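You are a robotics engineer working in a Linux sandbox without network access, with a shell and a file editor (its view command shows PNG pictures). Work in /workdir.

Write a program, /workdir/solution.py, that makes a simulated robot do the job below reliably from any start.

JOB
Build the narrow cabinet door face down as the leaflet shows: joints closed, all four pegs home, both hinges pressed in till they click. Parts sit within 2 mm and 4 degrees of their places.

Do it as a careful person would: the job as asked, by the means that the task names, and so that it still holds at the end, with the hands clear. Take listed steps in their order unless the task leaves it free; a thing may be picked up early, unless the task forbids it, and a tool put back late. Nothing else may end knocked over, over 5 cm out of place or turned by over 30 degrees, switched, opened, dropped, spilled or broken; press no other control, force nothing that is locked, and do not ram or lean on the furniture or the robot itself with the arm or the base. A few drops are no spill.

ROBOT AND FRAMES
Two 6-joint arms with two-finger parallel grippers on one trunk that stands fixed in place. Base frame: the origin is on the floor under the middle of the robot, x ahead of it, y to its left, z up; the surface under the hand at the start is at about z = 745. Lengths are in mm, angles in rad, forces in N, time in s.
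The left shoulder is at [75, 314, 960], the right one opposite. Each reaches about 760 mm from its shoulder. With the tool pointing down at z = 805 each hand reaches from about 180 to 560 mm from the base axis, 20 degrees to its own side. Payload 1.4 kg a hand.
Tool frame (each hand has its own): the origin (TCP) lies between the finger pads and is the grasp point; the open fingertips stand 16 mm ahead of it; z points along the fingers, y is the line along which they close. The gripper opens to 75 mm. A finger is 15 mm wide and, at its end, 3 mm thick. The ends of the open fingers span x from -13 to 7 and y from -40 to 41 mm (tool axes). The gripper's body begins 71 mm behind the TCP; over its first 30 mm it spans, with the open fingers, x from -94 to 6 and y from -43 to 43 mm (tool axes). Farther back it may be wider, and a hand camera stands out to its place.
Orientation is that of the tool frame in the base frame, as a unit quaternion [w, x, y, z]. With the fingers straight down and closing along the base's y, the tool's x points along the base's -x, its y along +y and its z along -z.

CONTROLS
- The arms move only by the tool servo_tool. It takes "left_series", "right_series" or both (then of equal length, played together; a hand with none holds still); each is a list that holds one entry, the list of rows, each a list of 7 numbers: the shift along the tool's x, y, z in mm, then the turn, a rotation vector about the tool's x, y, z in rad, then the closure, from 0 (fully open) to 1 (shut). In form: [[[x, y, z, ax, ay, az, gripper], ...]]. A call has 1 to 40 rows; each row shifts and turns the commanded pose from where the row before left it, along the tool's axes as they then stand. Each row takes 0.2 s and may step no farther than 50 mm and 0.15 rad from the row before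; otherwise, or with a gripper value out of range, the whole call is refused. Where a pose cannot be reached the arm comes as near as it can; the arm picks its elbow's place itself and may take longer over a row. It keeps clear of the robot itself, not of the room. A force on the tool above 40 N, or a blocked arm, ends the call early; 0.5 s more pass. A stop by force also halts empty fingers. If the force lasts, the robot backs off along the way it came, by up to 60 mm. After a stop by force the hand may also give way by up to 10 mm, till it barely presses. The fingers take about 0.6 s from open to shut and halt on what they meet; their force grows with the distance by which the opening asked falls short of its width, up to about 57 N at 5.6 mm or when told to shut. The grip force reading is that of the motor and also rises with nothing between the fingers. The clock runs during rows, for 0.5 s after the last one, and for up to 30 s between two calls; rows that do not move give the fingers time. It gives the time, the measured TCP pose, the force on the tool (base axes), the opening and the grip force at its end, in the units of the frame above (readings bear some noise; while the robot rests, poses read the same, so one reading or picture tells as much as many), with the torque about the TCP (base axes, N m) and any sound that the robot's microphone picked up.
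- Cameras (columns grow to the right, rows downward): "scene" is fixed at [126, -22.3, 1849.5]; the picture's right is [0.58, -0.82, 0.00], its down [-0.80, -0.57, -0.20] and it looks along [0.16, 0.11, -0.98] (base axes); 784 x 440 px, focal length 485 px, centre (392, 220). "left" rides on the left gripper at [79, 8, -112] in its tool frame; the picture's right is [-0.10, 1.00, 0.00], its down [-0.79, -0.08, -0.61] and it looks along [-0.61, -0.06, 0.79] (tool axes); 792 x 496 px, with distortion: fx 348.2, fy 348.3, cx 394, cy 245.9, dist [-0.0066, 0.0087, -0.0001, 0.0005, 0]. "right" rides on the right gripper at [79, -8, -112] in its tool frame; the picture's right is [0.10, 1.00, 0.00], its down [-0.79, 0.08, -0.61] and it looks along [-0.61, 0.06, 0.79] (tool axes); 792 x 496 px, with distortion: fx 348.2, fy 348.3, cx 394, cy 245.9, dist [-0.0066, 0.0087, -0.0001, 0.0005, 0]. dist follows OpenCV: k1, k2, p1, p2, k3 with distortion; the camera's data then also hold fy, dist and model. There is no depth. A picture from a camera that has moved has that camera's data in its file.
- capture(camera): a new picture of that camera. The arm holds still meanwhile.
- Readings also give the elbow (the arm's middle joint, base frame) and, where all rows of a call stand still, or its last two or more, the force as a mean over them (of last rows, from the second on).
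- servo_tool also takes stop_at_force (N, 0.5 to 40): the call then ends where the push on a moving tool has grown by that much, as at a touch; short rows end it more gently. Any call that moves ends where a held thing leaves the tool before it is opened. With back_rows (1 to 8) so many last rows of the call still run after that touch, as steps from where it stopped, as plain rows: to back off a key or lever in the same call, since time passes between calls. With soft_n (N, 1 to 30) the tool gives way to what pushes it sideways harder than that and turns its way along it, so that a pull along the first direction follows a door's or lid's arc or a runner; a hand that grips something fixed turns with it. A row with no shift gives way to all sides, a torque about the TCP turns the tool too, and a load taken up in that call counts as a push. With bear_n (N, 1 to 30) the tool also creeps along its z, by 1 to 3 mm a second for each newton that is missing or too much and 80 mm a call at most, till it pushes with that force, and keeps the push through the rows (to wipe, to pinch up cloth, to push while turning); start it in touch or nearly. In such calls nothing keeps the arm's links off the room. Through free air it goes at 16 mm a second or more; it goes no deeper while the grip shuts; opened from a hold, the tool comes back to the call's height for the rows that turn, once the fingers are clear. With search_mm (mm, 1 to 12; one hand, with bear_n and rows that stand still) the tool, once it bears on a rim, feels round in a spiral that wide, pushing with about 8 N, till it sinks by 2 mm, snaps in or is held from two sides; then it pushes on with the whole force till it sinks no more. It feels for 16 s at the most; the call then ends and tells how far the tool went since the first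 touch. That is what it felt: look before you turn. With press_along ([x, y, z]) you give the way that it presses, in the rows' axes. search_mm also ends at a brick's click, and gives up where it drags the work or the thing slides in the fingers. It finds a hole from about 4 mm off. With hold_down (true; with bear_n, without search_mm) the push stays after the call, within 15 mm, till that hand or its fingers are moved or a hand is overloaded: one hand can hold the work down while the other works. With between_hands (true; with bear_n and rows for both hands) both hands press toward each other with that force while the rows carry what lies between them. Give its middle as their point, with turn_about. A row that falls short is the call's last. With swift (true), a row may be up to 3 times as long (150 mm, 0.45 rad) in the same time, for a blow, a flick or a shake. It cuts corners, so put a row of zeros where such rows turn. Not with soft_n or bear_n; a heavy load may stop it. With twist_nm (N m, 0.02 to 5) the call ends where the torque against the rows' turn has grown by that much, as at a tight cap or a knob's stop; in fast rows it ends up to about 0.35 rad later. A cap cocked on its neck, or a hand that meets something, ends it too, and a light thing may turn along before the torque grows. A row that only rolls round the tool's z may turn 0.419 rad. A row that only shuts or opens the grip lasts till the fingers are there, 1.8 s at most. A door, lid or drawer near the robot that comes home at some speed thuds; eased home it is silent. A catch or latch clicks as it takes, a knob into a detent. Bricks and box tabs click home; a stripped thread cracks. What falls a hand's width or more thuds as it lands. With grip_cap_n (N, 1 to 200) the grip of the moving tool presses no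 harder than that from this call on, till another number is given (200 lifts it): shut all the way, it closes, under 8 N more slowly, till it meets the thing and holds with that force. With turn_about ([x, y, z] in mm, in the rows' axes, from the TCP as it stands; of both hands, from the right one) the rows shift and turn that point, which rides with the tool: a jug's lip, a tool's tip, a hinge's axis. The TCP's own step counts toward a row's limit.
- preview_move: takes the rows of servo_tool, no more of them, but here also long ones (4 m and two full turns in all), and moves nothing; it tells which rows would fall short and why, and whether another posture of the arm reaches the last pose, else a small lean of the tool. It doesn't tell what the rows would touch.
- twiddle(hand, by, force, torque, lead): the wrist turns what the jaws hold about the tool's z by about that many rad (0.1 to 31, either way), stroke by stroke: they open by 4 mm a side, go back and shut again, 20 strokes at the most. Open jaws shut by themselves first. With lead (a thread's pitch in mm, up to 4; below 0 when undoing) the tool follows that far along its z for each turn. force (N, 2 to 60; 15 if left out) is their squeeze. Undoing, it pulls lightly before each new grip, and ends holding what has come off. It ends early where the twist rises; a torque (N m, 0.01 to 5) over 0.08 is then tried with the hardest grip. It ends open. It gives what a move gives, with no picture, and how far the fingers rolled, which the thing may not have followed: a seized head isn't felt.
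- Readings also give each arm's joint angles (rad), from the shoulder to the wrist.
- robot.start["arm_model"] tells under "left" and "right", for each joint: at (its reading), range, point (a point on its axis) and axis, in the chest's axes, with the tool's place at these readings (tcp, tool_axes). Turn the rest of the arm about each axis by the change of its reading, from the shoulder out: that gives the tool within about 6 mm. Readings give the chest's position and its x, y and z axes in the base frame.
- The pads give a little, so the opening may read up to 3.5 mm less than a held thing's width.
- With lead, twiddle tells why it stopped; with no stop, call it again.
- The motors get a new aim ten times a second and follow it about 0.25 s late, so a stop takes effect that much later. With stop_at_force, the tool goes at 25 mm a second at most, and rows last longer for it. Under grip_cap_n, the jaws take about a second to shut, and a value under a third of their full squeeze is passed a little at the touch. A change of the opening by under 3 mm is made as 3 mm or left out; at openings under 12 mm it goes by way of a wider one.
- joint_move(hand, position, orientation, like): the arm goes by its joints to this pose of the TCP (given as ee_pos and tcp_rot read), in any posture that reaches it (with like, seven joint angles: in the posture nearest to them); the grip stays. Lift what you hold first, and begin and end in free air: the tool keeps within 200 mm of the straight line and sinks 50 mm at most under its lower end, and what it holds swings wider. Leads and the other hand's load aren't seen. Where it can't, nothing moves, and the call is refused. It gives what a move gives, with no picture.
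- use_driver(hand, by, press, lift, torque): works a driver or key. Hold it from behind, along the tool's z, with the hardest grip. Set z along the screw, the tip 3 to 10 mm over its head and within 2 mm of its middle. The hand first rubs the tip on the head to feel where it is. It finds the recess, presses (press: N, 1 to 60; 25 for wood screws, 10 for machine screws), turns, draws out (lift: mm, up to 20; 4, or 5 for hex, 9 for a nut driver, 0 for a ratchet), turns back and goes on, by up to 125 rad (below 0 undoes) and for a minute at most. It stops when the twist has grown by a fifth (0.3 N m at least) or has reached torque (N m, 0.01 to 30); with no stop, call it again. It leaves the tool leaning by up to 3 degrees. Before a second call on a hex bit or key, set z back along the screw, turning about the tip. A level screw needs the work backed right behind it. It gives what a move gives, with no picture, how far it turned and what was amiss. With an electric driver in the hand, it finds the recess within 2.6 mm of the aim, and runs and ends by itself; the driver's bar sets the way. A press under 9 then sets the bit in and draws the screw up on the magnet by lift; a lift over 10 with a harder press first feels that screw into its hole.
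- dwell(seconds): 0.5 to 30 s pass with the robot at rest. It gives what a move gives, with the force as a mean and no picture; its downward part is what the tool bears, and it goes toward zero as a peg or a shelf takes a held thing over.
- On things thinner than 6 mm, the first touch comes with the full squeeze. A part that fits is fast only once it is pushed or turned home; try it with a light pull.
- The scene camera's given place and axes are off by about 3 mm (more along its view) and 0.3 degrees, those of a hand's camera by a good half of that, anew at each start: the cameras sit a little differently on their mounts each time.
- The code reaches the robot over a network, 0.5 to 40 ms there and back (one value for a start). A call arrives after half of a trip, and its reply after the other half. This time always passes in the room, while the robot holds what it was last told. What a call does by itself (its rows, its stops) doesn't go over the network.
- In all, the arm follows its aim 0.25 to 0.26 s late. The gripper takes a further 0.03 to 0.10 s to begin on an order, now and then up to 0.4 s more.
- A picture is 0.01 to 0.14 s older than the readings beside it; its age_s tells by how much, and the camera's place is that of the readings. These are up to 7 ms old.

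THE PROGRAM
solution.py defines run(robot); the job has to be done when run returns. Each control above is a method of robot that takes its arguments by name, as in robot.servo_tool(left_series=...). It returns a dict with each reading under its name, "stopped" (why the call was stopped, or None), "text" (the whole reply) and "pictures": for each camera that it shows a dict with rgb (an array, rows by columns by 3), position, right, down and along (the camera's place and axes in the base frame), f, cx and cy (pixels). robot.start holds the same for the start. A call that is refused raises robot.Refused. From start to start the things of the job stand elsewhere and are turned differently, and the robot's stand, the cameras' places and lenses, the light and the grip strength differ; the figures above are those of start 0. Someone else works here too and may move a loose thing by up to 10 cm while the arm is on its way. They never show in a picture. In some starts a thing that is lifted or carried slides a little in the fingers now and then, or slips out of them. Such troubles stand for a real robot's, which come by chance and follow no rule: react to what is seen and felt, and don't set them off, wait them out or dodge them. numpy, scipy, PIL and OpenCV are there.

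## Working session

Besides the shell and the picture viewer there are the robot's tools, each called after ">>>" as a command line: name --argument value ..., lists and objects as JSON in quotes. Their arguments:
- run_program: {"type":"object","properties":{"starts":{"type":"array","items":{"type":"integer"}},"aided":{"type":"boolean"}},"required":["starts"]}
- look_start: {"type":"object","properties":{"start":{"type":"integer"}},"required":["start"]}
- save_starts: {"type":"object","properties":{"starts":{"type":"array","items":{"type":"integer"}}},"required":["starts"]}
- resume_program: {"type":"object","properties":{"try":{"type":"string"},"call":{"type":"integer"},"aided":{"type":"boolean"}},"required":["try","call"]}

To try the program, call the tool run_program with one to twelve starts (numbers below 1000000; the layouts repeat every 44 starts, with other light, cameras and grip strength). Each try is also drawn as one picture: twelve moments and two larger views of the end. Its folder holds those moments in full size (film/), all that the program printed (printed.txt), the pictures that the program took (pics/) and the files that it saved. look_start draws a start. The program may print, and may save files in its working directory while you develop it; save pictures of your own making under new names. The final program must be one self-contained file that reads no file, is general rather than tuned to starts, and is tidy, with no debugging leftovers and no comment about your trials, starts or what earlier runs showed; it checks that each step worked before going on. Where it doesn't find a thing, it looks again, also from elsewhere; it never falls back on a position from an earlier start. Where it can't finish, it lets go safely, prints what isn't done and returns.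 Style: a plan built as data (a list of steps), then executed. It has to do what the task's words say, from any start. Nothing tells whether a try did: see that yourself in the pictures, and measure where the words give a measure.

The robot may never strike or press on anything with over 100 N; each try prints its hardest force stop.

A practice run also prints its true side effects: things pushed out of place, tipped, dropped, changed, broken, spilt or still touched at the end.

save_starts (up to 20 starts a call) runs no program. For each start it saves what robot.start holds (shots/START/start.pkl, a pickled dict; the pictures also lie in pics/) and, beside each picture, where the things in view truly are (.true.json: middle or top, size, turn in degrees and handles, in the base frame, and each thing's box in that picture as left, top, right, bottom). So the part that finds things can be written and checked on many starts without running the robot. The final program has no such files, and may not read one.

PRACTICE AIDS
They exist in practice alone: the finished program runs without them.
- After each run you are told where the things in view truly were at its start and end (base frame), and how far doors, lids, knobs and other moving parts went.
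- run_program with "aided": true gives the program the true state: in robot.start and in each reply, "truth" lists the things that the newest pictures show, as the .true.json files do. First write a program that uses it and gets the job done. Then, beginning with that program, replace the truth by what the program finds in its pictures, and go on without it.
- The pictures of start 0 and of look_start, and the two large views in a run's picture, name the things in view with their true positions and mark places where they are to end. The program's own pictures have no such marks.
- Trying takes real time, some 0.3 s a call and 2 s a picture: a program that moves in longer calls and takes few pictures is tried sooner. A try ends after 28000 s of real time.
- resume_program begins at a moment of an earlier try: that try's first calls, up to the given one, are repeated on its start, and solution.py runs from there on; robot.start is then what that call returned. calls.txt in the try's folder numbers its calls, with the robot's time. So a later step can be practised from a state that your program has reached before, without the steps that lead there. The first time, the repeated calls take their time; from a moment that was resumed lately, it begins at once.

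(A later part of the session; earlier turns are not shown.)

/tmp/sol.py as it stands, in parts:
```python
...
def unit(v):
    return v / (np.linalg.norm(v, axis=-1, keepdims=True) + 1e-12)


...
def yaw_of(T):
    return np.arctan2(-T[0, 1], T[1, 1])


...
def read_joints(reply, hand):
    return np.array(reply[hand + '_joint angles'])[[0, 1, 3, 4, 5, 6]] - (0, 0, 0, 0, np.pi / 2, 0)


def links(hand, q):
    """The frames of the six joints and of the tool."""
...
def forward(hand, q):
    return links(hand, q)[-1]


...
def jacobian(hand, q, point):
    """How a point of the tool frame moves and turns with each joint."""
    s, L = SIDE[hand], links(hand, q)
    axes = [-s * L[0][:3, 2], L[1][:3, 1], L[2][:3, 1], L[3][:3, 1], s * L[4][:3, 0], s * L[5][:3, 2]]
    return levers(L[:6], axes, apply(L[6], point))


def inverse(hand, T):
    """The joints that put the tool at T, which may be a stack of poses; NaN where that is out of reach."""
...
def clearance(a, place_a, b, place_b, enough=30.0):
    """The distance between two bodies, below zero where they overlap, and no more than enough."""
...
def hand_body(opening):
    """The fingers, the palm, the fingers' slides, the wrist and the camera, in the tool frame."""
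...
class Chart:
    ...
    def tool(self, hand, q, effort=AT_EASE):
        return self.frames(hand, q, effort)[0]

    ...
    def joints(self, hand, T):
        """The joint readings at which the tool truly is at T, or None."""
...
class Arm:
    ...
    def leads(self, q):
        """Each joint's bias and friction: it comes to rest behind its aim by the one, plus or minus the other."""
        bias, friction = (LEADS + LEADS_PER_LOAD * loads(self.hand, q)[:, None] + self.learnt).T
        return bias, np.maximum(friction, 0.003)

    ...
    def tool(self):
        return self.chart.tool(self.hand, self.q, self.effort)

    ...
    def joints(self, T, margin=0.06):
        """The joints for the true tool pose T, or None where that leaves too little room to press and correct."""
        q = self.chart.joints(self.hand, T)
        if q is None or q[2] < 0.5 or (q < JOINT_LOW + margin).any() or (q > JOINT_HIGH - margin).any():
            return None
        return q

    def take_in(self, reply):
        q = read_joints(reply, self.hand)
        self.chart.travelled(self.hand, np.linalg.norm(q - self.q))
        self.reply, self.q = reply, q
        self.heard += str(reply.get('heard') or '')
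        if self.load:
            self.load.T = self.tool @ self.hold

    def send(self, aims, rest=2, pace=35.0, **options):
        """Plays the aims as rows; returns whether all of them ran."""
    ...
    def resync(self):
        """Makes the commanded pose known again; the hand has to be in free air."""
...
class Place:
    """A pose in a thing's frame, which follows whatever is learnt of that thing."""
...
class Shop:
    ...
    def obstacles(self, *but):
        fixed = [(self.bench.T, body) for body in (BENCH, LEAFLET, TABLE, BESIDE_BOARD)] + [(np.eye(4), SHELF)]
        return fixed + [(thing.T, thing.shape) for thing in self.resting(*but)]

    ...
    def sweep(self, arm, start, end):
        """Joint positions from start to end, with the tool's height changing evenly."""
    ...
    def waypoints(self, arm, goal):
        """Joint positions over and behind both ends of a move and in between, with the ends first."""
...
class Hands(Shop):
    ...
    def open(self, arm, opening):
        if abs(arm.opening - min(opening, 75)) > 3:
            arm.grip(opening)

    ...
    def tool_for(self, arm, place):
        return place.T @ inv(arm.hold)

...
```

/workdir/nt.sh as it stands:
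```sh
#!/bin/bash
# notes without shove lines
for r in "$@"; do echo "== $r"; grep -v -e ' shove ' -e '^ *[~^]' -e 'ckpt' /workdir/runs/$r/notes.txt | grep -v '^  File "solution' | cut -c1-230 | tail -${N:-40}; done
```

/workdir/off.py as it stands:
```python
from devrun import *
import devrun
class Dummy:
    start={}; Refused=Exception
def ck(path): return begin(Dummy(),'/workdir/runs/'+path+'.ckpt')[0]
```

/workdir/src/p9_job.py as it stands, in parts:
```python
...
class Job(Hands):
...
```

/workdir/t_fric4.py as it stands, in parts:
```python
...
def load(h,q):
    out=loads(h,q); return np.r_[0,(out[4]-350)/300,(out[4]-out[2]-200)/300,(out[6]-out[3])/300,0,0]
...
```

```bash
cd /workdir; N=150 ./nt.sh 032_start41 | cut -c1-200
```

```text
== 032_start41
[32] find plain stile True
[34] confirm plain stile 0 0.06
[34] find panel True
[38] confirm panel 0 0.34
[38] find rail True
[40] confirm rail 0 0.38
[40] PASSED bored stile against the fence
[40] STEP left rail 1 147.81
[45] fetch rail right 5.05 False [-198.84  -97.61    0.04] 0.01 grip [-1.7  0.  18.7] [ 0.  0. -1.]
[52] took rail right True 51.10 [ 0.29  0.52 -0.19  0.07 -0.06  0.07]
[61] fetch rail left 0.68 True [-129.99  -59.65   -0.  ] 0.02 grip [-3.    0.   19.68] [ 0.17  0.   -0.98]
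[75] took rail left True 50.90 [ 0.84 -0.32 -0.32 -0.21 -0.14 -0.09]
[115] depth [ 0.58  0.11  0.11 -0.    0.    0.  ]
[118] door rai [-49.6 124.2   0.1] 0.1; stile [4.7 0.2 0. ]
[118] TRUTH boredsti [456, -4, 763] y0 t0; doorrai [406, 120, 763] y0 t0; doorrai [217, -243, 763] y-4 t0;
[118] PASSED left rail
[118] STEP right rail 1 116.53
[118] fetch rail right 5.16 False [-236.45 -239.67   -0.41] 0.33 grip [ 0.17  0.   19.5 ] [-0.17  0.   -0.98]
[128] took rail right True 51.10 [-0.42  0.16 -0.34  0.18  0.22 -0.08]
[130] SETBACK no clear way for the right arm
[141] STEP right rail 2 102.78
[141] fetch rail right 5.15 False [-214.45 -240.43   -0.01] 0.03 grip [ 0.17  0.   19.5 ] [-0.17  0.   -0.98]
[150] took rail right True 51.10 [ 0.27  0.04 -0.53 -0.07 -0.19  0.04]
[160] fetch rail right 0.71 True [-136.05 -119.8    -0.01] 0.04 grip [ 3.   -0.   19.68] [-0.17  0.   -0.98]
[169] took rail right True 51.10 [ 0.09  0.02 -0.33 -0.08  0.12  0.09]
[200] depth [-0.44 -0.13  0.46 -0.    0.01 -0.  ]
[203] door rai [-50.1 124.2   0. ] -0.0; rai [ -50.1 -123.9   -0.1] 179.9; stile [ 6.  -0.2  0. ]
[203] TRUTH boredsti [456, -5, 763] y0 t0; doorrai [406, 120, 763] y0 t0; doorrai [406, -129, 763] y180 t0;
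[203] PASSED right rail
[203] STEP panel 1 113.80
[203] fetch panel right 3.01 True [ -50.29 -284.49   -0.12] 0.01 grip [ 0.    2.87 19.68] [-0.   -0.17 -0.98]
[210] took panel right True 58.10 [ 0.08  0.31 -0.03 -0.02 -0.02  0.3 ]
[238] door pan [-72.2  -0.3  -0. ] -179.6; rai [-50.  123.6   0.1] 0.1; rai [ -49.9 -124.1   -0.1] -180.0; stile [ 6.8 -0.2  0. ]
[238] TRUTH boredsti [456, -5, 763] y0 t0; doorrai [406, 119, 763] y0 t0; doorrai [406, -129, 763] y180 t0; doorpan [384, -5, 760] y0 t0;
[238] push left 70 [ 0.42  0.   -0.91] [-13.1    0.    21.05]
[268] door pan [-48.4   0.3   0. ] -180.0; rai [-50.  123.8   0. ] 0.2; rai [ -50.  -124.    -0.1] 179.8; stile [ 6.3 -0.4  0. ]
[268] TRUTH boredsti [456, -5, 763] y0 t0; plainsti [332, 400, 763] y94 t0; doorrai [406, 119, 763] y0 t0; doorrai [406, -129, 763] y180 t0; doorpan [408, -4, 760] y0 t0;
[268] PASSED panel
[268] STEP plain stile 1 202.43
[268] fetch plain stile left 5.37 False [-123.89  404.85    0.57] 1.64 grip [ 0.    3.   19.68] [-0.   -0.17 -0.98]
[278] took plain stile left True 51.70 [-0.69 -0.18 -0.24 -0.24  0.33 -0.24]
[288] fetch plain stile right 0.95 True [-176.87 -117.37   -0.01] 0.04 grip [ 0.   1.7 18.7] [ 0.  0. -1.]
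[298] took plain stile right True 51.70 [-0.17  0.34  0.05 -0.01  0.12 -0.15]
[300] SETBACK no clear way for the right arm
[311] STEP plain stile 2 262.55
[311] fetch plain stile right 0.95 True [-178.32 -119.41   -0.  ] 0.04 grip [ 0.   1.7 18.7] [ 0.  0. -1.]
[323] took plain stile right True 51.70 [ 0.07 -0.47  0.43 -0.48  0.51  0.11]
[325] SETBACK no clear way for the right arm
[336] STEP plain stile 3 262.81
[336] fetch plain stile right 0.95 True [-177.04 -118.68    0.  ] 0.05 grip [ 0.   1.7 18.7] [ 0.  0. -1.]
[345] took plain stile right True 51.70 [-0.02  0.15  0.61 -0.17 -0.16  0.02]
[347] SETBACK no clear way for the right arm
[357] STEP plain stile 4 264.00
[357] fetch plain stile right 0.95 True [-178.91 -120.1     0.01] 0.05 grip [ 0.   1.7 18.7] [ 0.  0. -1.]
[365] took plain stile right True 51.70 [-0.3   0.49  0.55 -0.11 -0.08  0.38]
[367] SETBACK no clear way for the right arm
[378] STEP plain stile 5 263.54
[378] fetch plain stile right 0.95 True [-181.72 -121.81    0.01] 0.05 grip [ 0.   1.7 18.7] [ 0.  0. -1.]
[386] took plain stile right True 51.70 [ 0.2  -0.33  0.18  0.05 -0.11  0.08]
[388] SETBACK no clear way for the right arm
[401] STEP plain stile 6 262.82
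[401] fetch plain stile right 0.95 True [-182.68 -120.77    0.01] 0.05 grip [ 0.   1.7 18.7] [ 0.  0. -1.]
[409] took plain stile right True 51.70 [-0.14  0.24 -0.29 -0.04  0.08  0.01]
[411] SETBACK no clear way for the right arm
[422] STEP plain stile 7 262.84
[422] fetch plain stile right 0.95 True [-183.44 -119.89    0.02] 0.06 grip [ 0.   1.7 18.7] [ 0.  0. -1.]
[430] took plain stile right True 51.70 [ 0.32 -0.55 -0.13  0.    0.1  -0.02]
[432] SETBACK no clear way for the right arm
[442] STEP plain stile 8 262.48
[442] fetch plain stile right 0.94 True [-184.24 -121.6     0.02] 0.06 grip [ 0.   1.7 18.7] [ 0.  0. -1.]
[450] took plain stile right True 51.70 [-0.14  0.16 -0.28 -0.14 -0.04  0.35]
[452] SETBACK no clear way for the right arm
[465] END ['plain stile', 'far left peg', 'far right peg', 'near right peg', 'near left peg', 'left hinge', 'right hinge', 'panel centred'] time 719.00 cpu 109.54
```

```bash
cd /workdir; cat solution.py; cat t_noise.py; ls runs | tail -12; cat runs/035*/printed.txt | head -70 | cut -c1-170
```

```text
import sys; sys.path.insert(0,'/workdir')
from devrun import *
np.set_printoptions(formatter={'float':lambda x:'%4.0f'%x})
def run(robot):
    J=Job(robot); a=J.arms[1]; e=np.eye(6)/1000
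    q0=np.array([0.3,0.75,0.95,0.65,0.1,0.0])
    a.send([q0],3); a.send([a.q+a.leads(a.q)[0]],3)
    def lead(r):
        q=read_joints(r,'left'); w=np.r_[np.array(r.get('left_mean force',r['left_ft_force']))/1000,r['left_moment']]
        return -1000*jacobian('left',q,(0,0,0)).T@w/STIFFNESS,q
    Z=[0.]*7
    for name,rows in (('rest',[]),('0.01',[[0,.01,0,0,0,0,0],[0,-.01,0,0,0,0,0]]),('0.3',[[0,.3,0,0,0,0,0],[0,-.3,0,0,0,0,0]]),('2',[[0,2,0,0,0,0,0],[0,-2,0,0,0,0,0]]),
                      ('z5',[[0,0,5,0,0,0,0],[0,0,-5,0,0,0,0]]),('z2x8',[[0,0,2,0,0,0,0],[0,0,-2,0,0,0,0]]*8),('rest',[])):
        out=[lead(robot.servo_tool(left_series=[rows+[Z]*6])) for k in range(9)]
        print(name,'j1',np.array([o[0][1] for o in out]),'j2',np.array([o[0][2]+0 for o in out]),'q2',np.array([1000*(o[1][2]-q0[2]) for o in out]))
from t_fric import *
np.set_printoptions(precision=2)
D={**data('runs/030_*'),**data('runs/032_*')}
from p1_geometry import loads as ld
R=[]
for key,E in D.items():
    prev=None
    for e in E:
        mv=e['q']-e['before']
        ok=e['free'] and e['in_step'] and abs(e['force'][2])<3.5 and (mv[1:4]*e['way'][1:4]>.004).all()
        if not ok: continue
        b,f=(LEADS+LEADS_PER_LOAD*ld(key[1],e['q'])[:,None]).T
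        r=1000*(e['aim']-e['strain']-e['q']-b-f*e['way'])
        bend=e['q'][2]-0.24; 
        R.append((bend,*r[1:4],*e['way'][1:4],np.linalg.norm(mv),e['n']-prev[0] if prev else 99,prev[1] if prev else 0,prev[2] if prev else 0)); prev=(e['n'],r[2],bend)
R=np.array(R)
for lo,hi in ((0,.45),(.45,.6),(.6,.8),(.8,1.1),(1.1,1.5),(1.5,3)):
    S=R[(R[:,0]>lo)&(R[:,0]<=hi)]; C=np.corrcoef(S[:,1:4].T)
    N=S[(S[:,8]<4)&(abs(S[:,10]-S[:,0])<.15)]
    print(lo,hi,len(S),'mean',S[:,1:4].mean(0),'sd',S[:,1:4].std(0),'corr12,23,13',C[[0,1,0],[1,2,2]],'way2 effect',np.polyfit(S[:,5],S[:,2],1)[0].round(1),'auto',np.corrcoef(N[:,2],N[:,9])[0,1].round(2),len(N))
030_start38
030_start9
031_start22
032_start0
032_start17
032_start30
032_start38
032_start41
032_start9
033_start38
034_start38
035_start38
rest j1 [   2    1    2   -1    1    2    2    1    1] j2 [   6    6    6    4    5    6    5    4    5] q2 [  61   61   61   61   61   62   62   62   62]
0.01 j1 [   3    1    2    2    1    1    1   -1    2] j2 [   6    4    5    6    4    4    4    2    5] q2 [  62   62   62   64   64   64   64   64   64]
0.3 j1 [  -4   -4   -7   -4   -7   -6   -5   -4   -3] j2 [  -3   -5   -8   -6  -10   -9   -8   -6   -5] q2 [  64   64   62   62   61   61   59   57   57]
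2 j1 [  -3   -5   -3   -4   -4   -3   -5   -6   -5] j2 [  -4   -8   -3   -5   -5   -5   -7   -8   -7] q2 [  57   57   55   55   54   54   54   52   52]
z5 j1 [  -4   -6    1    3    0    4   -3    1   -0] j2 [  -5   -9    0    5   -1    5   -4    1   -2] q2 [  47   45   41   40   41   40   41   40   40]
z2x8 j1 [  -1    0    1    2   -0   -2    2    4   -0] j2 [  -2    1    4    3    0   -4    4    5    1] q2 [  40   40   40   40   40   40   40   40   40]
rest j1 [  -0    1    0    1    1    1    2    0   -0] j2 [   1    2    2    1    1    2    2    1    1] q2 [  40   40   40   40   40   40   40   40   40]
```

```bash
cd /workdir; cat > solution.py <<'EOF'
import sys; sys.path.insert(0,'/workdir')
from devrun import *
def run(robot):
    J=Job(robot); a=J.arms[1]; out=[]
    def rec(name):
        r=a.reply; w=np.r_[np.array(r.get('left_mean force',r['left_ft_force']))/1000,r['left_moment']]
        out.append((name,a.aim.copy(),a.q.copy(),-jacobian('left',a.q,(0,0,0)).T@w/STIFFNESS,r['time']))
    for q0 in (np.array([0.3,0.85,0.75,0.9,0.1,0.0]),np.array([0.3,0.6,1.15,0.8,0.1,0.0])):
        a.send([q0],3); a.resync(); rec('sync')
        T=forward('left',a.aim); L=links('left',a.aim); rad=unit(L[3][:3,3]-L[1][:3,3])
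        def go(r=0,z=0,name='',pace=35):
            a.send([inverse('left',at(*(r*rad+z*UP))@T)],3,pace); rec(name)
        def wiggle(n,d=0.3):
            for k in range(n):
                a.take_in(robot.servo_tool(left_series=[[[0,d,0,0,0,0,0],[0,-d,0,0,0,0,0]]*5+[[0.]*7]*3])); rec('wiggle')
        go(-12,name='back')
        for r in np.arange(-11,1): go(r,name='out')
        wiggle(3)
        for r in np.arange(-1,-13,-1): go(r,name='in')
        wiggle(3)
        for k in range(4):
            go(-5,30,'up'); go(-5,0,'down')
        wiggle(4)
        for k in range(3):
            go(-40,0,'far in'); go(-5,0,'far out')
        wiggle(4)
        for k in range(3):
            go(-40,0,'far in'); go(-5,0,'slow out',3)
        wiggle(3)
    pickle.dump(out,open('noise.pkl','wb'))
EOF
```

```text
(no output)
```

>>> run_program --starts '[38]' --aided true

```text
start 38: the program ran to its end; ended at 252 s after 128 calls; force stops 0; side effects: none; picture: runs/036_start38/film.png
truly, at the start (base frame, mm): bored stile middle [560.0, -42.0, 763.0], turned -90.0 degrees; plain stile middle [582.0, 343.0, 763.0], turned 174.0 degrees; door rail middle [342.0, -130.0, 763.0], turned 34.0 degrees; door rail middle [342.0, -366.0, 763.0], turned 35.0 degrees; raised door panel middle [515.0, -327.0, 760.0], turned -90.0 degrees; walnut peg middle [509.0, 238.0, 772.0], turned -90.0 degrees; walnut peg middle [509.0, 193.0, 772.0], turned -90.0 degrees; walnut peg middle [559.0, 238.0, 772.0], turned -90.0 degrees; walnut peg middle [559.0, 193.0, 772.0], turned -90.0 degrees; press-in hinge middle [317.0, 240.0, 766.0], turned -32.0 degrees; press-in hinge middle [448.0, 215.0, 766.0], turned 44.0 degrees; door layout board middle [547.0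, -42.0, 756.0], turned -90.0 degrees; cabinet door leaflet middle [710.0, -41.0, 887.0], turned -90.0 degrees
truly, at the end (base frame, mm): bored stile middle [560.0, -42.0, 763.0], turned -90.0 degrees; plain stile middle [582.0, 343.0, 763.0], turned 174.0 degrees; door rail middle [342.0, -130.0, 763.0], turned 34.0 degrees; door rail middle [342.0, -366.0, 763.0], turned 35.0 degrees; raised door panel middle [515.0, -327.0, 760.0], turned -90.0 degrees; walnut peg middle [509.0, 238.0, 772.0], turned -90.0 degrees; walnut peg middle [509.0, 193.0, 772.0], turned -90.0 degrees; walnut peg middle [559.0, 238.0, 772.0], turned -90.0 degrees; walnut peg middle [559.0, 193.0, 772.0], turned -90.0 degrees; press-in hinge middle [317.0, 240.0, 766.0], turned -32.0 degrees; press-in hinge middle [448.0, 215.0, 766.0], turned 44.0 degrees; cabinet door leaflet middle [710.0, -41.0, 887.0], turned -90.0 degrees; door layout board middle [547.0, -42.0, 756.0], turned -90.0 degrees
```

```bash
cd /workdir; cat > t_n3.py <<'EOF'
import pickle,numpy as np,sys
np.set_printoptions(formatter={'float':lambda x:'%4.0f'%x},linewidth=200)
O=pickle.load(open(sys.argv[1]+'/noise.pkl','rb')); p=O[0]
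for o in O:
    print('%-8s'%o[0],'aim2 %4.0f'%(1000*o[1][2]),'daim',1000*(o[1]-p[1])[1:4],'dq',1000*(o[2]-p[2])[1:4],'aim-q',1000*(o[1]-o[2])[1:4],'lead',1000*o[3][1:4],'diff',1000*(o[3]-o[1]+o[2])[:5]); p=o
EOF
python3 t_n3.py runs/036_start38 | cut -c1-150
```

```text
sync     aim2  782 daim [   0    0    0] dq [   0    0    0] aim-q [   0    4    0] lead [  -4    0   19] diff [  -2   -4   -4   19    1]
back     aim2  935 daim [ -75  153  -78] dq [ -44  152  -68] aim-q [ -31    5  -10] lead [   4   11   84] diff [  -0   34    6   94    2]
out      aim2  923 daim [   6  -11    6] dq [   0    2   -2] aim-q [ -25   -9   -2] lead [  -3   -0   12] diff [  -1   21    8   14    0]
out      aim2  912 daim [   6  -12    6] dq [  -2    0    0] aim-q [ -17  -20    3] lead [  -7   -6  -22] diff [   3   10   14  -26   -8]
out      aim2  900 daim [   6  -12    6] dq [   0   -9    0] aim-q [ -11  -23   10] lead [  -6   -6  -29] diff [   1    6   17  -38   -2]
out      aim2  888 daim [   6  -12    6] dq [   0  -19    2] aim-q [  -6  -16   14] lead [  -8   -9  -43] diff [  -1   -3    7  -57   -3]
out      aim2  876 daim [   6  -12    6] dq [  -2  -12    7] aim-q [   2  -16   13] lead [  -7   -9  -56] diff [   1   -9    7  -69   -5]
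out      aim2  863 daim [   6  -13    6] dq [   0   -7    3] aim-q [   8  -22   16] lead [  -6   -9  -56] diff [  -2  -14   13  -73    3]
out      aim2  850 daim [   6  -13    7] dq [   0  -11    7] aim-q [  15  -24   16] lead [  -9  -12  -69] diff [   0  -24   12  -85    3]
out      aim2  837 daim [   6  -13    7] dq [   0  -26    9] aim-q [  21  -11   14] lead [  -4   -9  -72] diff [   1  -25    1  -86   -4]
out      aim2  824 daim [   6  -13    7] dq [   0  -10   10] aim-q [  28  -14   11] lead [  -7  -13  -88] diff [  -0  -35    1  -99   -3]
out      aim2  810 daim [   7  -14    7] dq [   9  -14    6] aim-q [  25  -14   12] lead [  -7  -12  -87] diff [   0  -32    1  -98    0]
out      aim2  796 daim [   7  -14    7] dq [   4   -7    3] aim-q [  28  -21   16] lead [  -6  -13  -91] diff [   3  -34    8 -107   -7]
out      aim2  782 daim [   7  -14    7] dq [   5  -11    5] aim-q [  30  -24   18] lead [  -9  -13  -91] diff [   0  -39   11 -109   -1]
wiggle   aim2  782 daim [   0    0    0] dq [   2   -5    6] aim-q [  28  -19   12] lead [  -7  -12  -88] diff [   2  -35    7 -100   -7]
wiggle   aim2  782 daim [   0    0    0] dq [   1   -3    0] aim-q [  27  -16   12] lead [  -6  -11  -81] diff [   1  -33    5  -93   -4]
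wiggle   aim2  782 daim [   0    0    0] dq [   2   -2    1] aim-q [  25  -14   11] lead [  -3   -5  -39] diff [  -0  -28    9  -50   -4]
in       aim2  796 daim [  -7   14   -7] dq [   0   -2    0] aim-q [  18    2    4] lead [   3    1    1] diff [  -1  -15   -1   -2   -1]
in       aim2  810 daim [  -7   14   -7] dq [   2    9    2] aim-q [   9    7   -5] lead [   3    5   28] diff [  -1   -6   -3   34    0]
in       aim2  824 daim [  -7   14   -7] dq [   0   -2    0] aim-q [   3   23  -12] lead [   3    3   11] diff [  -0    0  -20   23   -4]
in       aim2  837 daim [  -6   13   -7] dq [   0   25   -5] aim-q [  -4   11  -14] lead [   6    8   47] diff [  -1   10   -3   62   -0]
in       aim2  850 daim [  -6   13   -7] dq [   2    5   -4] aim-q [ -12   19  -17] lead [   6    8   51] diff [   2   18  -11   68   -4]
in       aim2  863 daim [  -6   13   -7] dq [   0   19   -8] aim-q [ -19   13  -16] lead [   4    8   59] diff [  -2   23   -5   75    5]
in       aim2  876 daim [  -6   13   -6] dq [   0    7   -4] aim-q [ -25   19  -18] lead [   5    9   62] diff [  -1   30   -9   80    4]
in       aim2  888 daim [  -6   12   -6] dq [   0   21  -10] aim-q [ -31   10  -14] lead [   5   10   68] diff [   0   36   -0   83    1]
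in       aim2  900 daim [  -6   12   -6] dq [   0   12   -9] aim-q [ -36   10  -11] lead [   7   13   91] diff [   1   44    3  103   -1]
in       aim2  912 daim [  -6   12   -6] dq [  -6   11   -5] aim-q [ -36   11  -13] lead [   6   13   92] diff [   1   42    2  104   -5]
in       aim2  923 daim [  -6   12   -6] dq [  -8   17  -11] aim-q [ -34    5   -7] lead [   4   11   86] diff [  -2   38    6   93   -0]
in       aim2  935 daim [  -6   11   -6] dq [  -7   14   -5] aim-q [ -33    3   -8] lead [   4   11   78] diff [  -2   36    8   87    2]
wiggle   aim2  935 daim [   0    0    0] dq [  -2    2   -2] aim-q [ -31    1   -6] lead [   2    7   56] diff [  -3   33    6   62    3]
wiggle   aim2  935 daim [   0    0    0] dq [  -2    0    0] aim-q [ -29    1   -6] lead [   0    4   38] diff [   1   29    3   44   -2]
wiggle   aim2  935 daim [   0    0    0] dq [   0    0    0] aim-q [ -29    1   -6] lead [   3    7   50] diff [  -1   32    6   56   -2]
up       aim2  616 daim [ 103 -319  216] dq [  42 -283  185] aim-q [  33  -35   24] lead [  -7  -12  -90] diff [   1  -40   24 -114   -4]
down     aim2  850 daim [ -62  234 -172] dq [   2  194 -138] aim-q [ -31    5  -10] lead [   4   10   74] diff [  -1   35    4   84    1]
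up       aim2  616 daim [  62 -234  172] dq [   5 -208  142] aim-q [  26  -21   20] lead [  -3   -9  -79] diff [   1  -29   12  -99   -7]
down     aim2  850 daim [ -62  234 -172] dq [   5  185 -131] aim-q [ -41   28  -21] lead [   5   11   88] diff [  -3   46  -17  109   -1]
up       aim2  616 daim [  62 -234  172] dq [  -7 -192  134] aim-q [  28  -14   17] lead [  -2   -7  -66] diff [  -1  -29    7  -84   -3]
down     aim2  850 daim [ -62  234 -172] dq [   4  203 -141] aim-q [ -38   17  -14] lead [   5   12   91] diff [  -3   43   -5  105    4]
up       aim2  616 daim [  62 -234  172] dq [  10 -217  146] aim-q [  14   -0   12] lead [  -3   -8  -66] diff [   2  -17   -8  -78   -4]
down     aim2  850 daim [ -62  234 -172] dq [  -1  199 -139] aim-q [ -47   35  -21] lead [   2    9   80] diff [  -4   49  -26  101    1]
wiggle   aim2  850 daim [   0    0    0] dq [  -9   21   -7] aim-q [ -38   14  -14] lead [   6   12   90] diff [  -2   44   -2  104    2]
wiggle   aim2  850 daim [   0    0    0] dq [  -9   16   -7] aim-q [ -29   -2   -7] lead [   1    6   53] diff [  -3   30    8   60    2]
wiggle   aim2  850 daim [   0    0    0] dq [  -2    0    0] aim-q [ -27   -2   -7] lead [   4    8   59] diff [  -1   31   10   66   -0]
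wiggle   aim2  850 daim [   0    0    0] dq [   0    0    0] aim-q [ -27   -2   -7] lead [  -2    2   23] diff [   1   26    3   30   -4]
far in   aim2 1204 daim [-172  354 -182] dq [-160  328 -171] aim-q [ -40   24  -18] lead [   4   10   66] diff [  -0   43  -15   84   -2]
far out  aim2  850 daim [ 172 -354  182] dq [ 106 -304  145] aim-q [  27  -26   19] lead [  -7  -12  -81] diff [  -0  -34   13 -100   -1]
far in   aim2 1204 daim [-172  354 -182] dq [-122  325 -154] aim-q [ -24    3   -9] lead [   4   11   67] diff [  -4   28    7   76    8]
far out  aim2  850 daim [ 172 -354  182] dq [ 122 -321  152] aim-q [  27  -30   21] lead [  -6  -11  -77] diff [  -1  -33   18  -98    3]
far in   aim2 1204 daim [-172  354 -182] dq [-117  312 -148] aim-q [ -29   12  -13] lead [   6   12   70] diff [  -0   35   -1   83   -5]
far out  aim2  850 daim [ 172 -354  182] dq [ 122 -325  155] aim-q [  22  -17   14] lead [  -7  -12  -78] diff [   2  -29    5  -92   -7]
wiggle   aim2  850 daim [   0    0    0] dq [   0   -5    2] aim-q [  22  -12   12] lead [   2    0   -7] diff [  -1  -20   12  -20    1]
wiggle   aim2  850 daim [   0    0    0] dq [   2    2    0] aim-q [  20  -14   12] lead [  -1   -3  -26] diff [   2  -20   11  -38   -8]
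wiggle   aim2  850 daim [   0    0    0] dq [  -2    0    0] aim-q [  22  -14   12] lead [  -6  -11  -72] diff [  -1  -28    3  -84   -5]
wiggle   aim2  850 daim [   0    0    0] dq [   2   -2    0] aim-q [  20  -12   12] lead [  -5   -9  -59] diff [  -1  -25    3  -71   -1]
far in   aim2 1204 daim [-172  354 -182] dq [-117  314 -150] aim-q [ -36   28  -20] lead [   5   11   66] diff [   1   41  -18   86   -0]
slow out aim2  850 daim [ 172 -354  182] dq [ 100 -288  139] aim-q [  37  -38   23] lead [  -8  -13  -82] diff [  -0  -44   25 -105   -1]
far in   aim2 1204 daim [-172  354 -182] dq [-110  304 -143] aim-q [ -26   12  -16] lead [   2    9   63] diff [   1   28   -3   79    3]
slow out aim2  850 daim [ 172 -354  182] dq [ 111 -307  143] aim-q [  36  -35   23] lead [  -7  -13  -87] diff [   0  -43   22 -110   -2]
far in   aim2 1204 daim [-172  354 -182] dq [-106  304 -145] aim-q [ -31   15  -14] lead [   2    9   64] diff [  -1   33   -6   78   -0]
slow out aim2  850 daim [ 172 -354  182] dq [ 110 -311  150] aim-q [  32  -28   18] lead [  -6  -12  -86] diff [  -1  -38   15 -104    1]
wiggle   aim2  850 daim [   0    0    0] dq [   2   -2    0] aim-q [  30  -26   18] lead [  -3   -7  -53] diff [   0  -33   19  -71   -4]
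wiggle   aim2  850 daim [   0    0    0] dq [   0   -2    0] aim-q [  30  -24   18] lead [  -1   -4  -32] diff [   1  -31   20  -50   -6]
wiggle   aim2  850 daim [   0    0    0] dq [   1    0    0] aim-q [  29  -24   18] lead [  -2   -3  -25] diff [   3  -30   20  -43   -4]
sync     aim2 1169 daim [-182  319  -80] dq [-153  297  -62] aim-q [   0   -2    0] lead [  -4   -5  -19] diff [   3   -4   -3  -19   -7]
back     aim2 1268 daim [ -48   99  -51] dq [ -14   84  -32] aim-q [ -34   13  -19] lead [  -1    7   54] diff [  -0   34   -6   73   -7]
out      aim2 1260 daim [   4   -8    4] dq [   0    0    0] aim-q [ -30    5  -15] lead [   1    8   57] diff [  -2   31    3   72    4]
out      aim2 1252 daim [   4   -8    4] dq [  -2    2    0] aim-q [ -24   -5  -11] lead [  -1    5   41] diff [   1   23    9   51   -4]
out      aim2 1244 daim [   4   -8    4] dq [   0    0    0] aim-q [ -20  -13   -7] lead [  -4   -0   15] diff [  -1   17   13   21    4]
out      aim2 1236 daim [   4   -8    4] dq [   0    0    0] aim-q [ -17  -21   -2] lead [  -4   -4  -17] diff [   0   12   17  -14   -3]
out      aim2 1228 daim [   4   -8    4] dq [   0   -6   -2] aim-q [ -13  -23    4] lead [  -7   -7  -28] diff [   1    6   16  -32   -2]
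out      aim2 1220 daim [   4   -8    4] dq [   0  -12    0] aim-q [  -9  -19    8] lead [  -3   -5  -22] diff [   1    5   15  -30   -5]
out      aim2 1211 daim [   4   -8    4] dq [   0   -5    0] aim-q [  -5  -23   12] lead [  -5   -7  -30] diff [   0   -1   16  -43   -3]
out      aim2 1203 daim [   4   -8    4] dq [   0   -9    2] aim-q [  -1  -22   14] lead [  -5   -8  -46] diff [   1   -5   14  -60   -4]
out      aim2 1195 daim [   4   -8    4] dq [   0  -12    5] aim-q [   4  -18   14] lead [  -6   -9  -46] diff [   2  -10    9  -59   -7]
out      aim2 1186 daim [   4   -8    4] dq [   0  -10    6] aim-q [   8  -17   12] lead [  -6   -9  -48] diff [   1  -13    8  -60   -4]
out      aim2 1178 daim [   4   -9    4] dq [   0   -2    1] aim-q [  12  -23   16] lead [  -7  -10  -54] diff [  -1  -19   13  -69    1]
out      aim2 1169 daim [   4   -9    4] dq [   0  -16    6] aim-q [  16  -16   14] lead [  -4  -10  -60] diff [   1  -20    6  -74   -7]
wiggle   aim2 1169 daim [   0    0    0] dq [   2   -5    5] aim-q [  14  -11    9] lead [  -4   -9  -58] diff [   2  -18    2  -67   -4]
wiggle   aim2 1169 daim [   0    0    0] dq [   0   -2    0] aim-q [  14   -9    9] lead [  -2   -6  -37] diff [  -0  -16    3  -46   -0]
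wiggle   aim2 1169 daim [   0    0    0] dq [   0   -2    0] aim-q [  14   -7    9] lead [  -3   -7  -44] diff [   0  -17    0  -53   -2]
in       aim2 1178 daim [  -4    9   -4] dq [   0    0    0] aim-q [  10    2    5] lead [  -1   -3  -25] diff [  -2  -10   -5  -29    0]
in       aim2 1186 daim [  -4    9   -4] dq [   0    0    0] aim-q [   6   10    0] lead [   1    1   -1] diff [  -1   -4   -9   -1    1]
in       aim2 1195 daim [  -4    8   -4] dq [   0    0    0] aim-q [   2   19   -4] lead [   6    7   32] diff [   1    5  -11   36   -6]
in       aim2 1203 daim [  -4    8   -4] dq [   0    2    0] aim-q [  -3   25   -9] lead [   3    5   30] diff [   2    6  -20   38  -10]
in       aim2 1211 daim [  -4    8   -4] dq [   0   14    0] aim-q [  -7   19  -13] lead [   6    7   30] diff [  -2   12  -12   43   -0]
in       aim2 1220 daim [  -4    8   -4] dq [   0    0    0] aim-q [ -11   28  -17] lead [   5    7   38] diff [  -4   16  -20   55    3]
in       aim2 1228 daim [  -4    8   -4] dq [   0   12    0] aim-q [ -15   24  -21] lead [   3    6   38] diff [   2   18  -18   59   -9]
in       aim2 1236 daim [  -4    8   -4] dq [   0   11   -5] aim-q [ -19   21  -20] lead [   4    8   47] diff [  -1   22  -13   68   -5]
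in       aim2 1244 daim [  -4    8   -4] dq [   0   12   -7] aim-q [ -22   17  -18] lead [   4    8   50] diff [  -1   26   -9   67    2]
in       aim2 1252 daim [  -4    8   -4] dq [   0    5   -4] aim-q [ -26   20  -18] lead [   5   10   58] diff [  -0   32  -10   76   -0]
in       aim2 1260 daim [  -4    8   -4] dq [   0    9   -2] aim-q [ -30   19  -20] lead [   5   10   65] diff [  -2   35   -9   84    5]
in       aim2 1268 daim [  -4    8   -4] dq [  -2   16  -10] aim-q [ -32   11  -14] lead [   4   10   59] diff [   1   36   -1   73   -2]
wiggle   aim2 1268 daim [   0    0    0] dq [   0    0    0] aim-q [ -32   11  -14] lead [   4   10   63] diff [  -1   36   -1   77    1]
wiggle   aim2 1268 daim [   0    0    0] dq [   0    1    0] aim-q [ -32   10  -14] lead [  -1    3   28] diff [  -4   31   -7   42    5]
wiggle   aim2 1268 daim [   0    0    0] dq [  -2    0    0] aim-q [ -30   10  -14] lead [   2    8   52] diff [   2   32   -2   66   -9]
up       aim2 1074 daim [  39 -194  155] dq [  -1 -176  133] aim-q [  10   -8    8] lead [  -1   -6  -45] diff [   4  -11    2  -54   -8]
down     aim2 1211 daim [ -11  138 -126] dq [   1  107  -89] aim-q [  -3   22  -29] lead [   3    5   33] diff [   1    5  -17   62   -1]
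up       aim2 1074 daim [  11 -138  126] dq [  -1 -110   92] aim-q [  10   -5    5] lead [  -2   -6  -41] diff [   2  -12   -1  -46   -5]
down     aim2 1211 daim [ -11  138 -126] dq [   1  115  -99] aim-q [  -3   17  -22] lead [   1    3   22] diff [   1    4  -14   44    5]
up       aim2 1074 daim [  11 -138  126] dq [  -1 -110   89] aim-q [  10  -10   15] lead [  -4   -8  -46] diff [   2  -14    3  -62   -3]
down     aim2 1211 daim [ -11  138 -126] dq [   1  134 -109] aim-q [  -3   -7   -2] lead [   4    6   29] diff [   1    6   12   31   -6]
up       aim2 1074 daim [  11 -138  126] dq [  -1 -117   98] aim-q [  10  -27   26] lead [  -6   -9  -47] diff [  -1  -16   19  -73   -3]
down     aim2 1211 daim [ -11  138 -126] dq [   1  112  -94] aim-q [  -3   -2   -6] lead [   2    5   28] diff [  -3    4    6   34   -0]
wiggle   aim2 1211 daim [   0    0    0] dq [   0    0    0] aim-q [  -3   -2   -6] lead [   1    2   12] diff [   1    4    4   18   -7]
wiggle   aim2 1211 daim [   0    0    0] dq [   0    0    0] aim-q [  -3   -2   -6] lead [  -2   -3  -12] diff [  -0    0   -1   -7    1]
wiggle   aim2 1211 daim [   0    0    0] dq [   0    0    0] aim-q [  -3   -2   -6] lead [  -3   -4  -21] diff [   0    0   -2  -15   -5]
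wiggle   aim2 1211 daim [   0    0    0] dq [   0    0    0] aim-q [  -3   -2   -6] lead [   1    1    1] diff [  -2    4    2    7    2]
far in   aim2 1471 daim [-126  260 -134] dq [ -99  244 -126] aim-q [ -29   14  -14] lead [   2    8   53] diff [  -2   31   -6   67   -5]
far out  aim2 1211 daim [ 126 -260  134] dq [  72 -223  107] aim-q [  24  -23   13] lead [  -2   -8  -56] diff [   1  -26   15  -69   -5]
far in   aim2 1471 daim [-126  260 -134] dq [ -84  234 -107] aim-q [ -17    3  -14] lead [   0    6   45] diff [  -1   18    3   59   -1]
far out  aim2 1211 daim [ 126 -260  134] dq [  84 -231  101] aim-q [  24  -26   19] lead [  -3   -8  -51] diff [  -3  -28   17  -71    0]
far in   aim2 1471 daim [-126  260 -134] dq [ -74  222 -101] aim-q [ -27   12  -14] lead [  -1    7   51] diff [  -2   27   -5   64    5]
far out  aim2 1211 daim [ 126 -260  134] dq [  75 -225  107] aim-q [  23  -23   13] lead [  -4  -10  -67] diff [   3  -27   12  -80   -8]
wiggle   aim2 1211 daim [   0    0    0] dq [   4  -11    3] aim-q [  19  -12   10] lead [  -2   -7  -44] diff [   0  -22    5  -55   -1]
wiggle   aim2 1211 daim [   0    0    0] dq [   0    0    0] aim-q [  19  -12   10] lead [  -5   -9  -48] diff [   3  -25    3  -59   -7]
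wiggle   aim2 1211 daim [   0    0    0] dq [   0   -1    2] aim-q [  19  -11    8] lead [  -1   -6  -39] diff [  -2  -21    5  -47    3]
wiggle   aim2 1211 daim [   0    0    0] dq [   1   -2    0] aim-q [  18   -9    8] lead [  -4   -8  -44] diff [   0  -23    1  -52   -2]
far in   aim2 1471 daim [-126  260 -134] dq [ -80  232 -107] aim-q [ -27   19  -19] lead [   2    8   56] diff [  -1   29  -11   75    1]
slow out aim2 1211 daim [ 126 -260  134] dq [  79 -223  100] aim-q [  19  -18   15] lead [  -6  -12  -70] diff [   1  -26    6  -85   -6]
far in   aim2 1471 daim [-126  260 -134] dq [ -82  237 -108] aim-q [ -24    5  -11] lead [   1    7   50] diff [   1   25    2   61    3]
slow out aim2 1211 daim [ 126 -260  134] dq [  80 -236  110] aim-q [  21  -19   13] lead [  -4  -10  -62] diff [   4  -25    9  -76   -7]
far in   aim2 1471 daim [-126  260 -134] dq [ -80  233 -107] aim-q [ -24    8  -14] lead [   1    7   45] diff [   3   25   -1   59   -5]
slow out aim2 1211 daim [ 126 -260  134] dq [  82 -236  105] aim-q [  19  -16   15] lead [  -4  -10  -64] diff [   2  -23    6  -80   -5]
wiggle   aim2 1211 daim [   0    0    0] dq [   1   -2    2] aim-q [  18  -14   13] lead [  -4   -9  -56] diff [   1  -23    4  -69   -5]
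wiggle   aim2 1211 daim [   0    0    0] dq [   0    0    0] aim-q [  18  -14   13] lead [  -2   -6  -40] diff [   4  -20    8  -54   -6]
wiggle   aim2 1211 daim [   0    0    0] dq [   0   -2    1] aim-q [  18  -12   12] lead [  -2   -6  -38] diff [   3  -21    6  -50   -2]
```

```bash
cd /workdir; cat >> off.py <<'EOF'
def at_call(run,ck_,n):
    """state of a run at a picture, roughly: chart from the checkpoint, places from the shot"""
    J=ck(run+'/'+ck_); L=pickle.load(open(f'/workdir/runs/{run}/log.pkl','rb'))
    s=max((s for s in L['shots'] if s['n']<=n and s['things']),key=lambda s:s['n']); r=[r for k,_,r in L['log'] if k<=s['n']][-1]
    for a in J.arms: a.reply=r; a.q=read_joints(r,a.hand); a.aim=a.q+a.leads(a.q)[0]; a.load=None
    left=[t for t in J.things+[J.bench] if t.known]
    for name,T,sc,h in s['things']:
        t=next((t for t in left if t.name==name),None)
        if t is None: continue
        left.remove(t); t.T=T
        if h: a=J.arms[s['arm']=='left']; a.load=t; a.hold=inv(s['tool'])@T; a.width=a.opening
    return J,s
EOF
cat > t.py <<'EOF'
from off import *
J,s=at_call('032_start41','s3',300); arm=J.arms[0]
print(arm.q,arm.tool[:3,3],J.plain.T[:3,3],yaw_of(J.plain.T)/DEG,J.bored.T[:3,3])
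goal=arm.joints(J.tool_for(arm,Place(J.bored,at(-132,0,20,np.pi)))); print(goal)
obst=J.obstacles(); nodes=J.waypoints(arm,goal)
for q in nodes:
    T=J.chart.tool(arm.hand,q)
    print(T[:3,3].round(),round(yaw_of(T@arm.hold)/DEG),[round(min(clearance(hand_body(52),T,b,P),clearance(arm.load.shape,T@arm.hold,b,P))) for P,b in obst])
for q in J.sweep(arm,nodes[0],nodes[1]):
    T=J.chart.tool(arm.hand,q)
    print('sw',T[:3,3].round(),round(yaw_of(T@arm.hold)/DEG),[round(min(clearance(hand_body(52),T,b,P),clearance(arm.load.shape,T@arm.hold,b,P))) for P,b in obst])
EOF
python3 t.py
```

```text
[0.55 0.29 2.29 0.56 0.   1.58] [ 270.04 -117.94  795.84] [ 271.22 -120.05  776.59] 29.902291487378132 [448.5    1.22 753.98]
[ 0.92  0.77  1.51  0.85 -0.   -0.67]
[ 270. -118.  796.] 30 [22, 30, 30, 30, -2, 30, 30, 30, 23, 30, 30, 30, 30, 30, 30]
[317.  -1. 793.] -179 [20, 30, 29, 30, 30, 30, 23, 8, 8, 30, 30, 30, 30, 30, 30]
[ 270. -118.  821.] 30 [30, 30, 30, 30, -2, 30, 30, 30, 30, 30, 30, 30, 30, 30, 30]
[ 270. -118.  856.] 30 [30, 30, 30, 30, -2, 30, 30, 30, 30, 30, 30, 30, 30, 30, 30]
[ 270. -118.  906.] 30 [30, 30, 30, 30, 29, 30, 30, 30, 30, 30, 30, 30, 30, 30, 30]
[ 270. -118.  966.] 30 [30, 30, 30, 30, 30, 30, 30, 30, 30, 30, 30, 30, 30, 30, 30]
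[ 220. -118.  796.] 30 [22, 30, 30, 30, -8, 30, 30, 30, 30, 30, 30, 30, 30, 30, 30]
[ 220. -118.  821.] 30 [30, 30, 30, 30, -33, 30, 30, 30, 30, 30, 30, 30, 30, 30, 30]
[ 220. -118.  856.] 30 [30, 30, 30, 30, -21, 30, 30, 30, 30, 30, 30, 30, 30, 30, 30]
[ 220. -118.  906.] 30 [30, 30, 30, 30, 29, 30, 30, 30, 30, 30, 30, 30, 30, 30, 30]
[ 220. -118.  966.] 30 [30, 30, 30, 30, 30, 30, 30, 30, 30, 30, 30, 30, 30, 30, 30]
[ 160. -118.  796.] 30 [22, 30, 30, 30, -33, 30, 30, 30, 30, 30, 30, 30, 30, 30, 30]
[ 160. -118.  821.] 30 [30, 30, 30, 30, -34, 30, 30, 30, 30, 30, 30, 30, 30, 30, 30]
[ 160. -118.  856.] 30 [30, 30, 30, 30, -21, 30, 30, 30, 30, 30, 30, 30, 30, 30, 30]
[ 160. -118.  906.] 30 [30, 30, 30, 30, 29, 30, 30, 30, 30, 30, 30, 30, 30, 30, 30]
[ 160. -118.  966.] 30 [30, 30, 30, 30, 30, 30, 30, 30, 30, 30, 30, 30, 30, 30, 30]
[317.  -1. 818.] -179 [30, 30, 30, 30, 30, 30, 30, 30, 30, 30, 30, 30, 30, 30, 30]
[317.  -1. 853.] -179 [30, 30, 30, 30, 30, 30, 30, 30, 30, 30, 30, 30, 30, 30, 30]
[317.  -1. 903.] -179 [30, 30, 30, 30, 30, 30, 30, 30, 30, 30, 30, 30, 30, 30, 30]
[317.  -1. 963.] -179 [30, 30, 30, 30, 30, 30, 30, 30, 30, 30, 30, 30, 30, 30, 30]
[267.  -1. 793.] -179 [20, 30, 29, 30, 30, 30, 30, 30, 30, 30, 30, 30, 30, 30, 30]
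[267.  -1. 818.] -179 [30, 30, 30, 30, 30, 30, 30, 30, 30, 30, 30, 30, 30, 30, 30]
[267.  -1. 853.] -179 [30, 30, 30, 30, 30, 30, 30, 30, 30, 30, 30, 30, 30, 30, 30]
[267.  -1. 903.] -179 [30, 30, 30, 30, 30, 30, 30, 30, 30, 30, 30, 30, 30, 30, 30]
[267.  -1. 963.] -179 [30, 30, 30, 30, 30, 30, 30, 30, 30, 30, 30, 30, 30, 30, 30]
[207.  -1. 793.] -179 [20, 30, 29, 30, -15, 30, 30, 30, 30, 30, 30, 30, 30, 30, 30]
[207.  -1. 818.] -179 [30, 30, 30, 30, -10, 30, 30, 30, 30, 30, 30, 30, 30, 30, 30]
[207.  -1. 853.] -179 [30, 30, 30, 30, -3, 30, 30, 30, 30, 30, 30, 30, 30, 30, 30]
[207.  -1. 903.] -179 [30, 30, 30, 30, 27, 30, 30, 30, 30, 30, 30, 30, 30, 30, 30]
[207.  -1. 963.] -179 [30, 30, 30, 30, 30, 30, 30, 30, 30, 30, 30, 30, 30, 30, 30]
[ 270. -118.  796.] 30 [22, 30, 30, 30, -2, 30, 30, 30, 23, 30, 30, 30, 30, 30, 30]
[317.  -1. 796.] -179 [23, 30, 30, 30, 30, 30, 24, 11, 11, 30, 30, 30, 30, 30, 30]
[290. -70. 804.] 105 [27, 30, 30, 30, -17, 12, 19, 30, 20, 30, 30, 30, 30, 30, 30]
[290. -70. 834.] 105 [30, 30, 30, 30, -34, 30, 30, 30, 30, 30, 30, 30, 30, 30, 30]
[290. -70. 884.] 105 [30, 30, 30, 30, 8, 30, 30, 30, 30, 30, 30, 30, 30, 30, 30]
[290. -70. 954.] 105 [30, 30, 30, 30, 30, 30, 30, 30, 30, 30, 30, 30, 30, 30, 30]
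[350. -70. 804.] 105 [17, 9, 30, 30, 21, 12, 19, 30, 12, 30, 30, 30, 30, 30, 30]
[350. -70. 834.] 105 [30, 25, 30, 30, 23, 30, 30, 30, 30, 30, 30, 30, 30, 30, 30]
[350. -70. 884.] 105 [30, 30, 30, 30, 21, 30, 30, 30, 30, 30, 30, 30, 30, 30, 30]
[350. -70. 954.] 105 [30, 30, 30, 30, 30, 30, 30, 30, 30, 30, 30, 30, 30, 30, 30]
[420. -70. 804.] 105 [17, -44, 30, 30, 30, 12, 19, 30, 12, 30, 30, 30, 30, 30, 30]
[420. -70. 834.] 105 [30, -35, 30, 30, 30, 30, 30, 30, 30, 30, 30, 30, 30, 30, 30]
[420. -70. 884.] 105 [30, -9, 30, 30, 30, 30, 30, 30, 30, 30, 30, 30, 30, 30, 30]
sw [ 270. -114.  796.] 35 [22, 30, 30, 30, -8, 30, 30, 30, 18, 30, 30, 30, 30, 30, 30]
sw [ 270. -110.  796.] 40 [22, 30, 30, 30, -8, 30, 30, 30, 13, 30, 30, 30, 30, 30, 30]
sw [ 270. -106.  796.] 46 [22, 30, 30, 30, -8, 30, 30, 30, 10, 30, 30, 30, 30, 30, 30]
sw [ 270. -103.  795.] 51 [22, 30, 30, 30, -8, 26, 27, 30, 4, 30, 30, 30, 30, 30, 30]
sw [270. -99. 795.] 56 [22, 30, 30, 30, -8, 14, 21, 30, 4, 30, 30, 30, 30, 30, 30]
sw [271. -96. 795.] 61 [22, 30, 30, 30, -8, 8, 14, 30, 4, 30, 30, 30, 30, 30, 30]
sw [271. -93. 795.] 66 [22, 30, 30, 30, -7, 3, 10, 30, 3, 30, 30, 30, 30, 30, 30]
sw [272. -90. 795.] 72 [22, 30, 30, 30, -7, 3, 10, 30, 3, 30, 30, 30, 30, 30, 30]
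sw [273. -87. 795.] 77 [22, 30, 30, 30, -7, 3, 10, 30, 3, 30, 30, 30, 30, 30, 30]
sw [274. -84. 795.] 82 [22, 30, 30, 30, -7, 3, 10, 30, 3, 30, 30, 30, 30, 30, 30]
sw [275. -81. 795.] 87 [22, 30, 30, 30, -7, 3, 10, 30, 3, 30, 30, 30, 30, 30, 30]
sw [277. -78. 795.] 92 [22, 30, 30, 30, -7, 3, 10, 30, 3, 30, 30, 30, 30, 30, 30]
sw [278. -75. 794.] 98 [21, 30, 30, 30, -7, 3, 10, 30, 8, 30, 30, 30, 30, 30, 30]
sw [280. -72. 794.] 103 [21, 30, 30, 30, -7, 2, 9, 30, 17, 30, 30, 30, 30, 30, 30]
sw [282. -69. 794.] 108 [21, 30, 30, 30, -7, 2, 9, 30, 25, 30, 30, 30, 30, 30, 30]
sw [284. -65. 794.] 113 [21, 30, 30, 30, -7, 2, 9, 30, 30, 30, 30, 30, 30, 30, 30]
sw [286. -62. 794.] 118 [21, 30, 30, 30, -7, 2, 9, 30, 30, 30, 30, 30, 30, 30, 30]
sw [288. -58. 794.] 123 [21, 30, 30, 30, -6, 2, 9, 30, 30, 30, 30, 30, 30, 30, 30]
sw [291. -54. 794.] 129 [21, 30, 30, 30, -6, 2, 9, 29, 30, 30, 30, 30, 30, 30, 30]
sw [293. -50. 794.] 134 [21, 30, 30, 30, -6, 2, 9, 20, 30, 30, 30, 30, 30, 30, 30]
sw [296. -46. 794.] 139 [21, 30, 30, 30, 4, 6, 9, 10, 30, 30, 30, 30, 30, 30, 30]
sw [299. -41. 793.] 144 [21, 30, 30, 30, 12, 10, 9, 6, 30, 30, 30, 30, 30, 30, 30]
sw [301. -37. 793.] 149 [21, 30, 30, 30, 24, 17, 9, 2, 30, 30, 30, 30, 30, 30, 30]
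sw [304. -31. 793.] 155 [20, 30, 29, 30, 30, 23, 8, 1, 30, 30, 30, 30, 30, 30, 30]
sw [307. -26. 793.] 160 [20, 30, 29, 30, 30, 30, 8, 1, 30, 30, 30, 30, 30, 30, 30]
sw [309. -20. 793.] 165 [20, 30, 29, 30, 30, 30, 8, 1, 28, 30, 30, 30, 30, 30, 30]
sw [312. -14. 793.] 170 [20, 30, 29, 30, 30, 30, 10, 8, 22, 30, 30, 30, 30, 30, 30]
sw [314.  -8. 793.] 175 [20, 30, 29, 30, 30, 30, 19, 8, 14, 30, 30, 30, 30, 30, 30]
sw [317.  -1. 793.] -179 [20, 30, 29, 30, 30, 30, 23, 8, 8, 30, 30, 30, 30, 30, 30]
```

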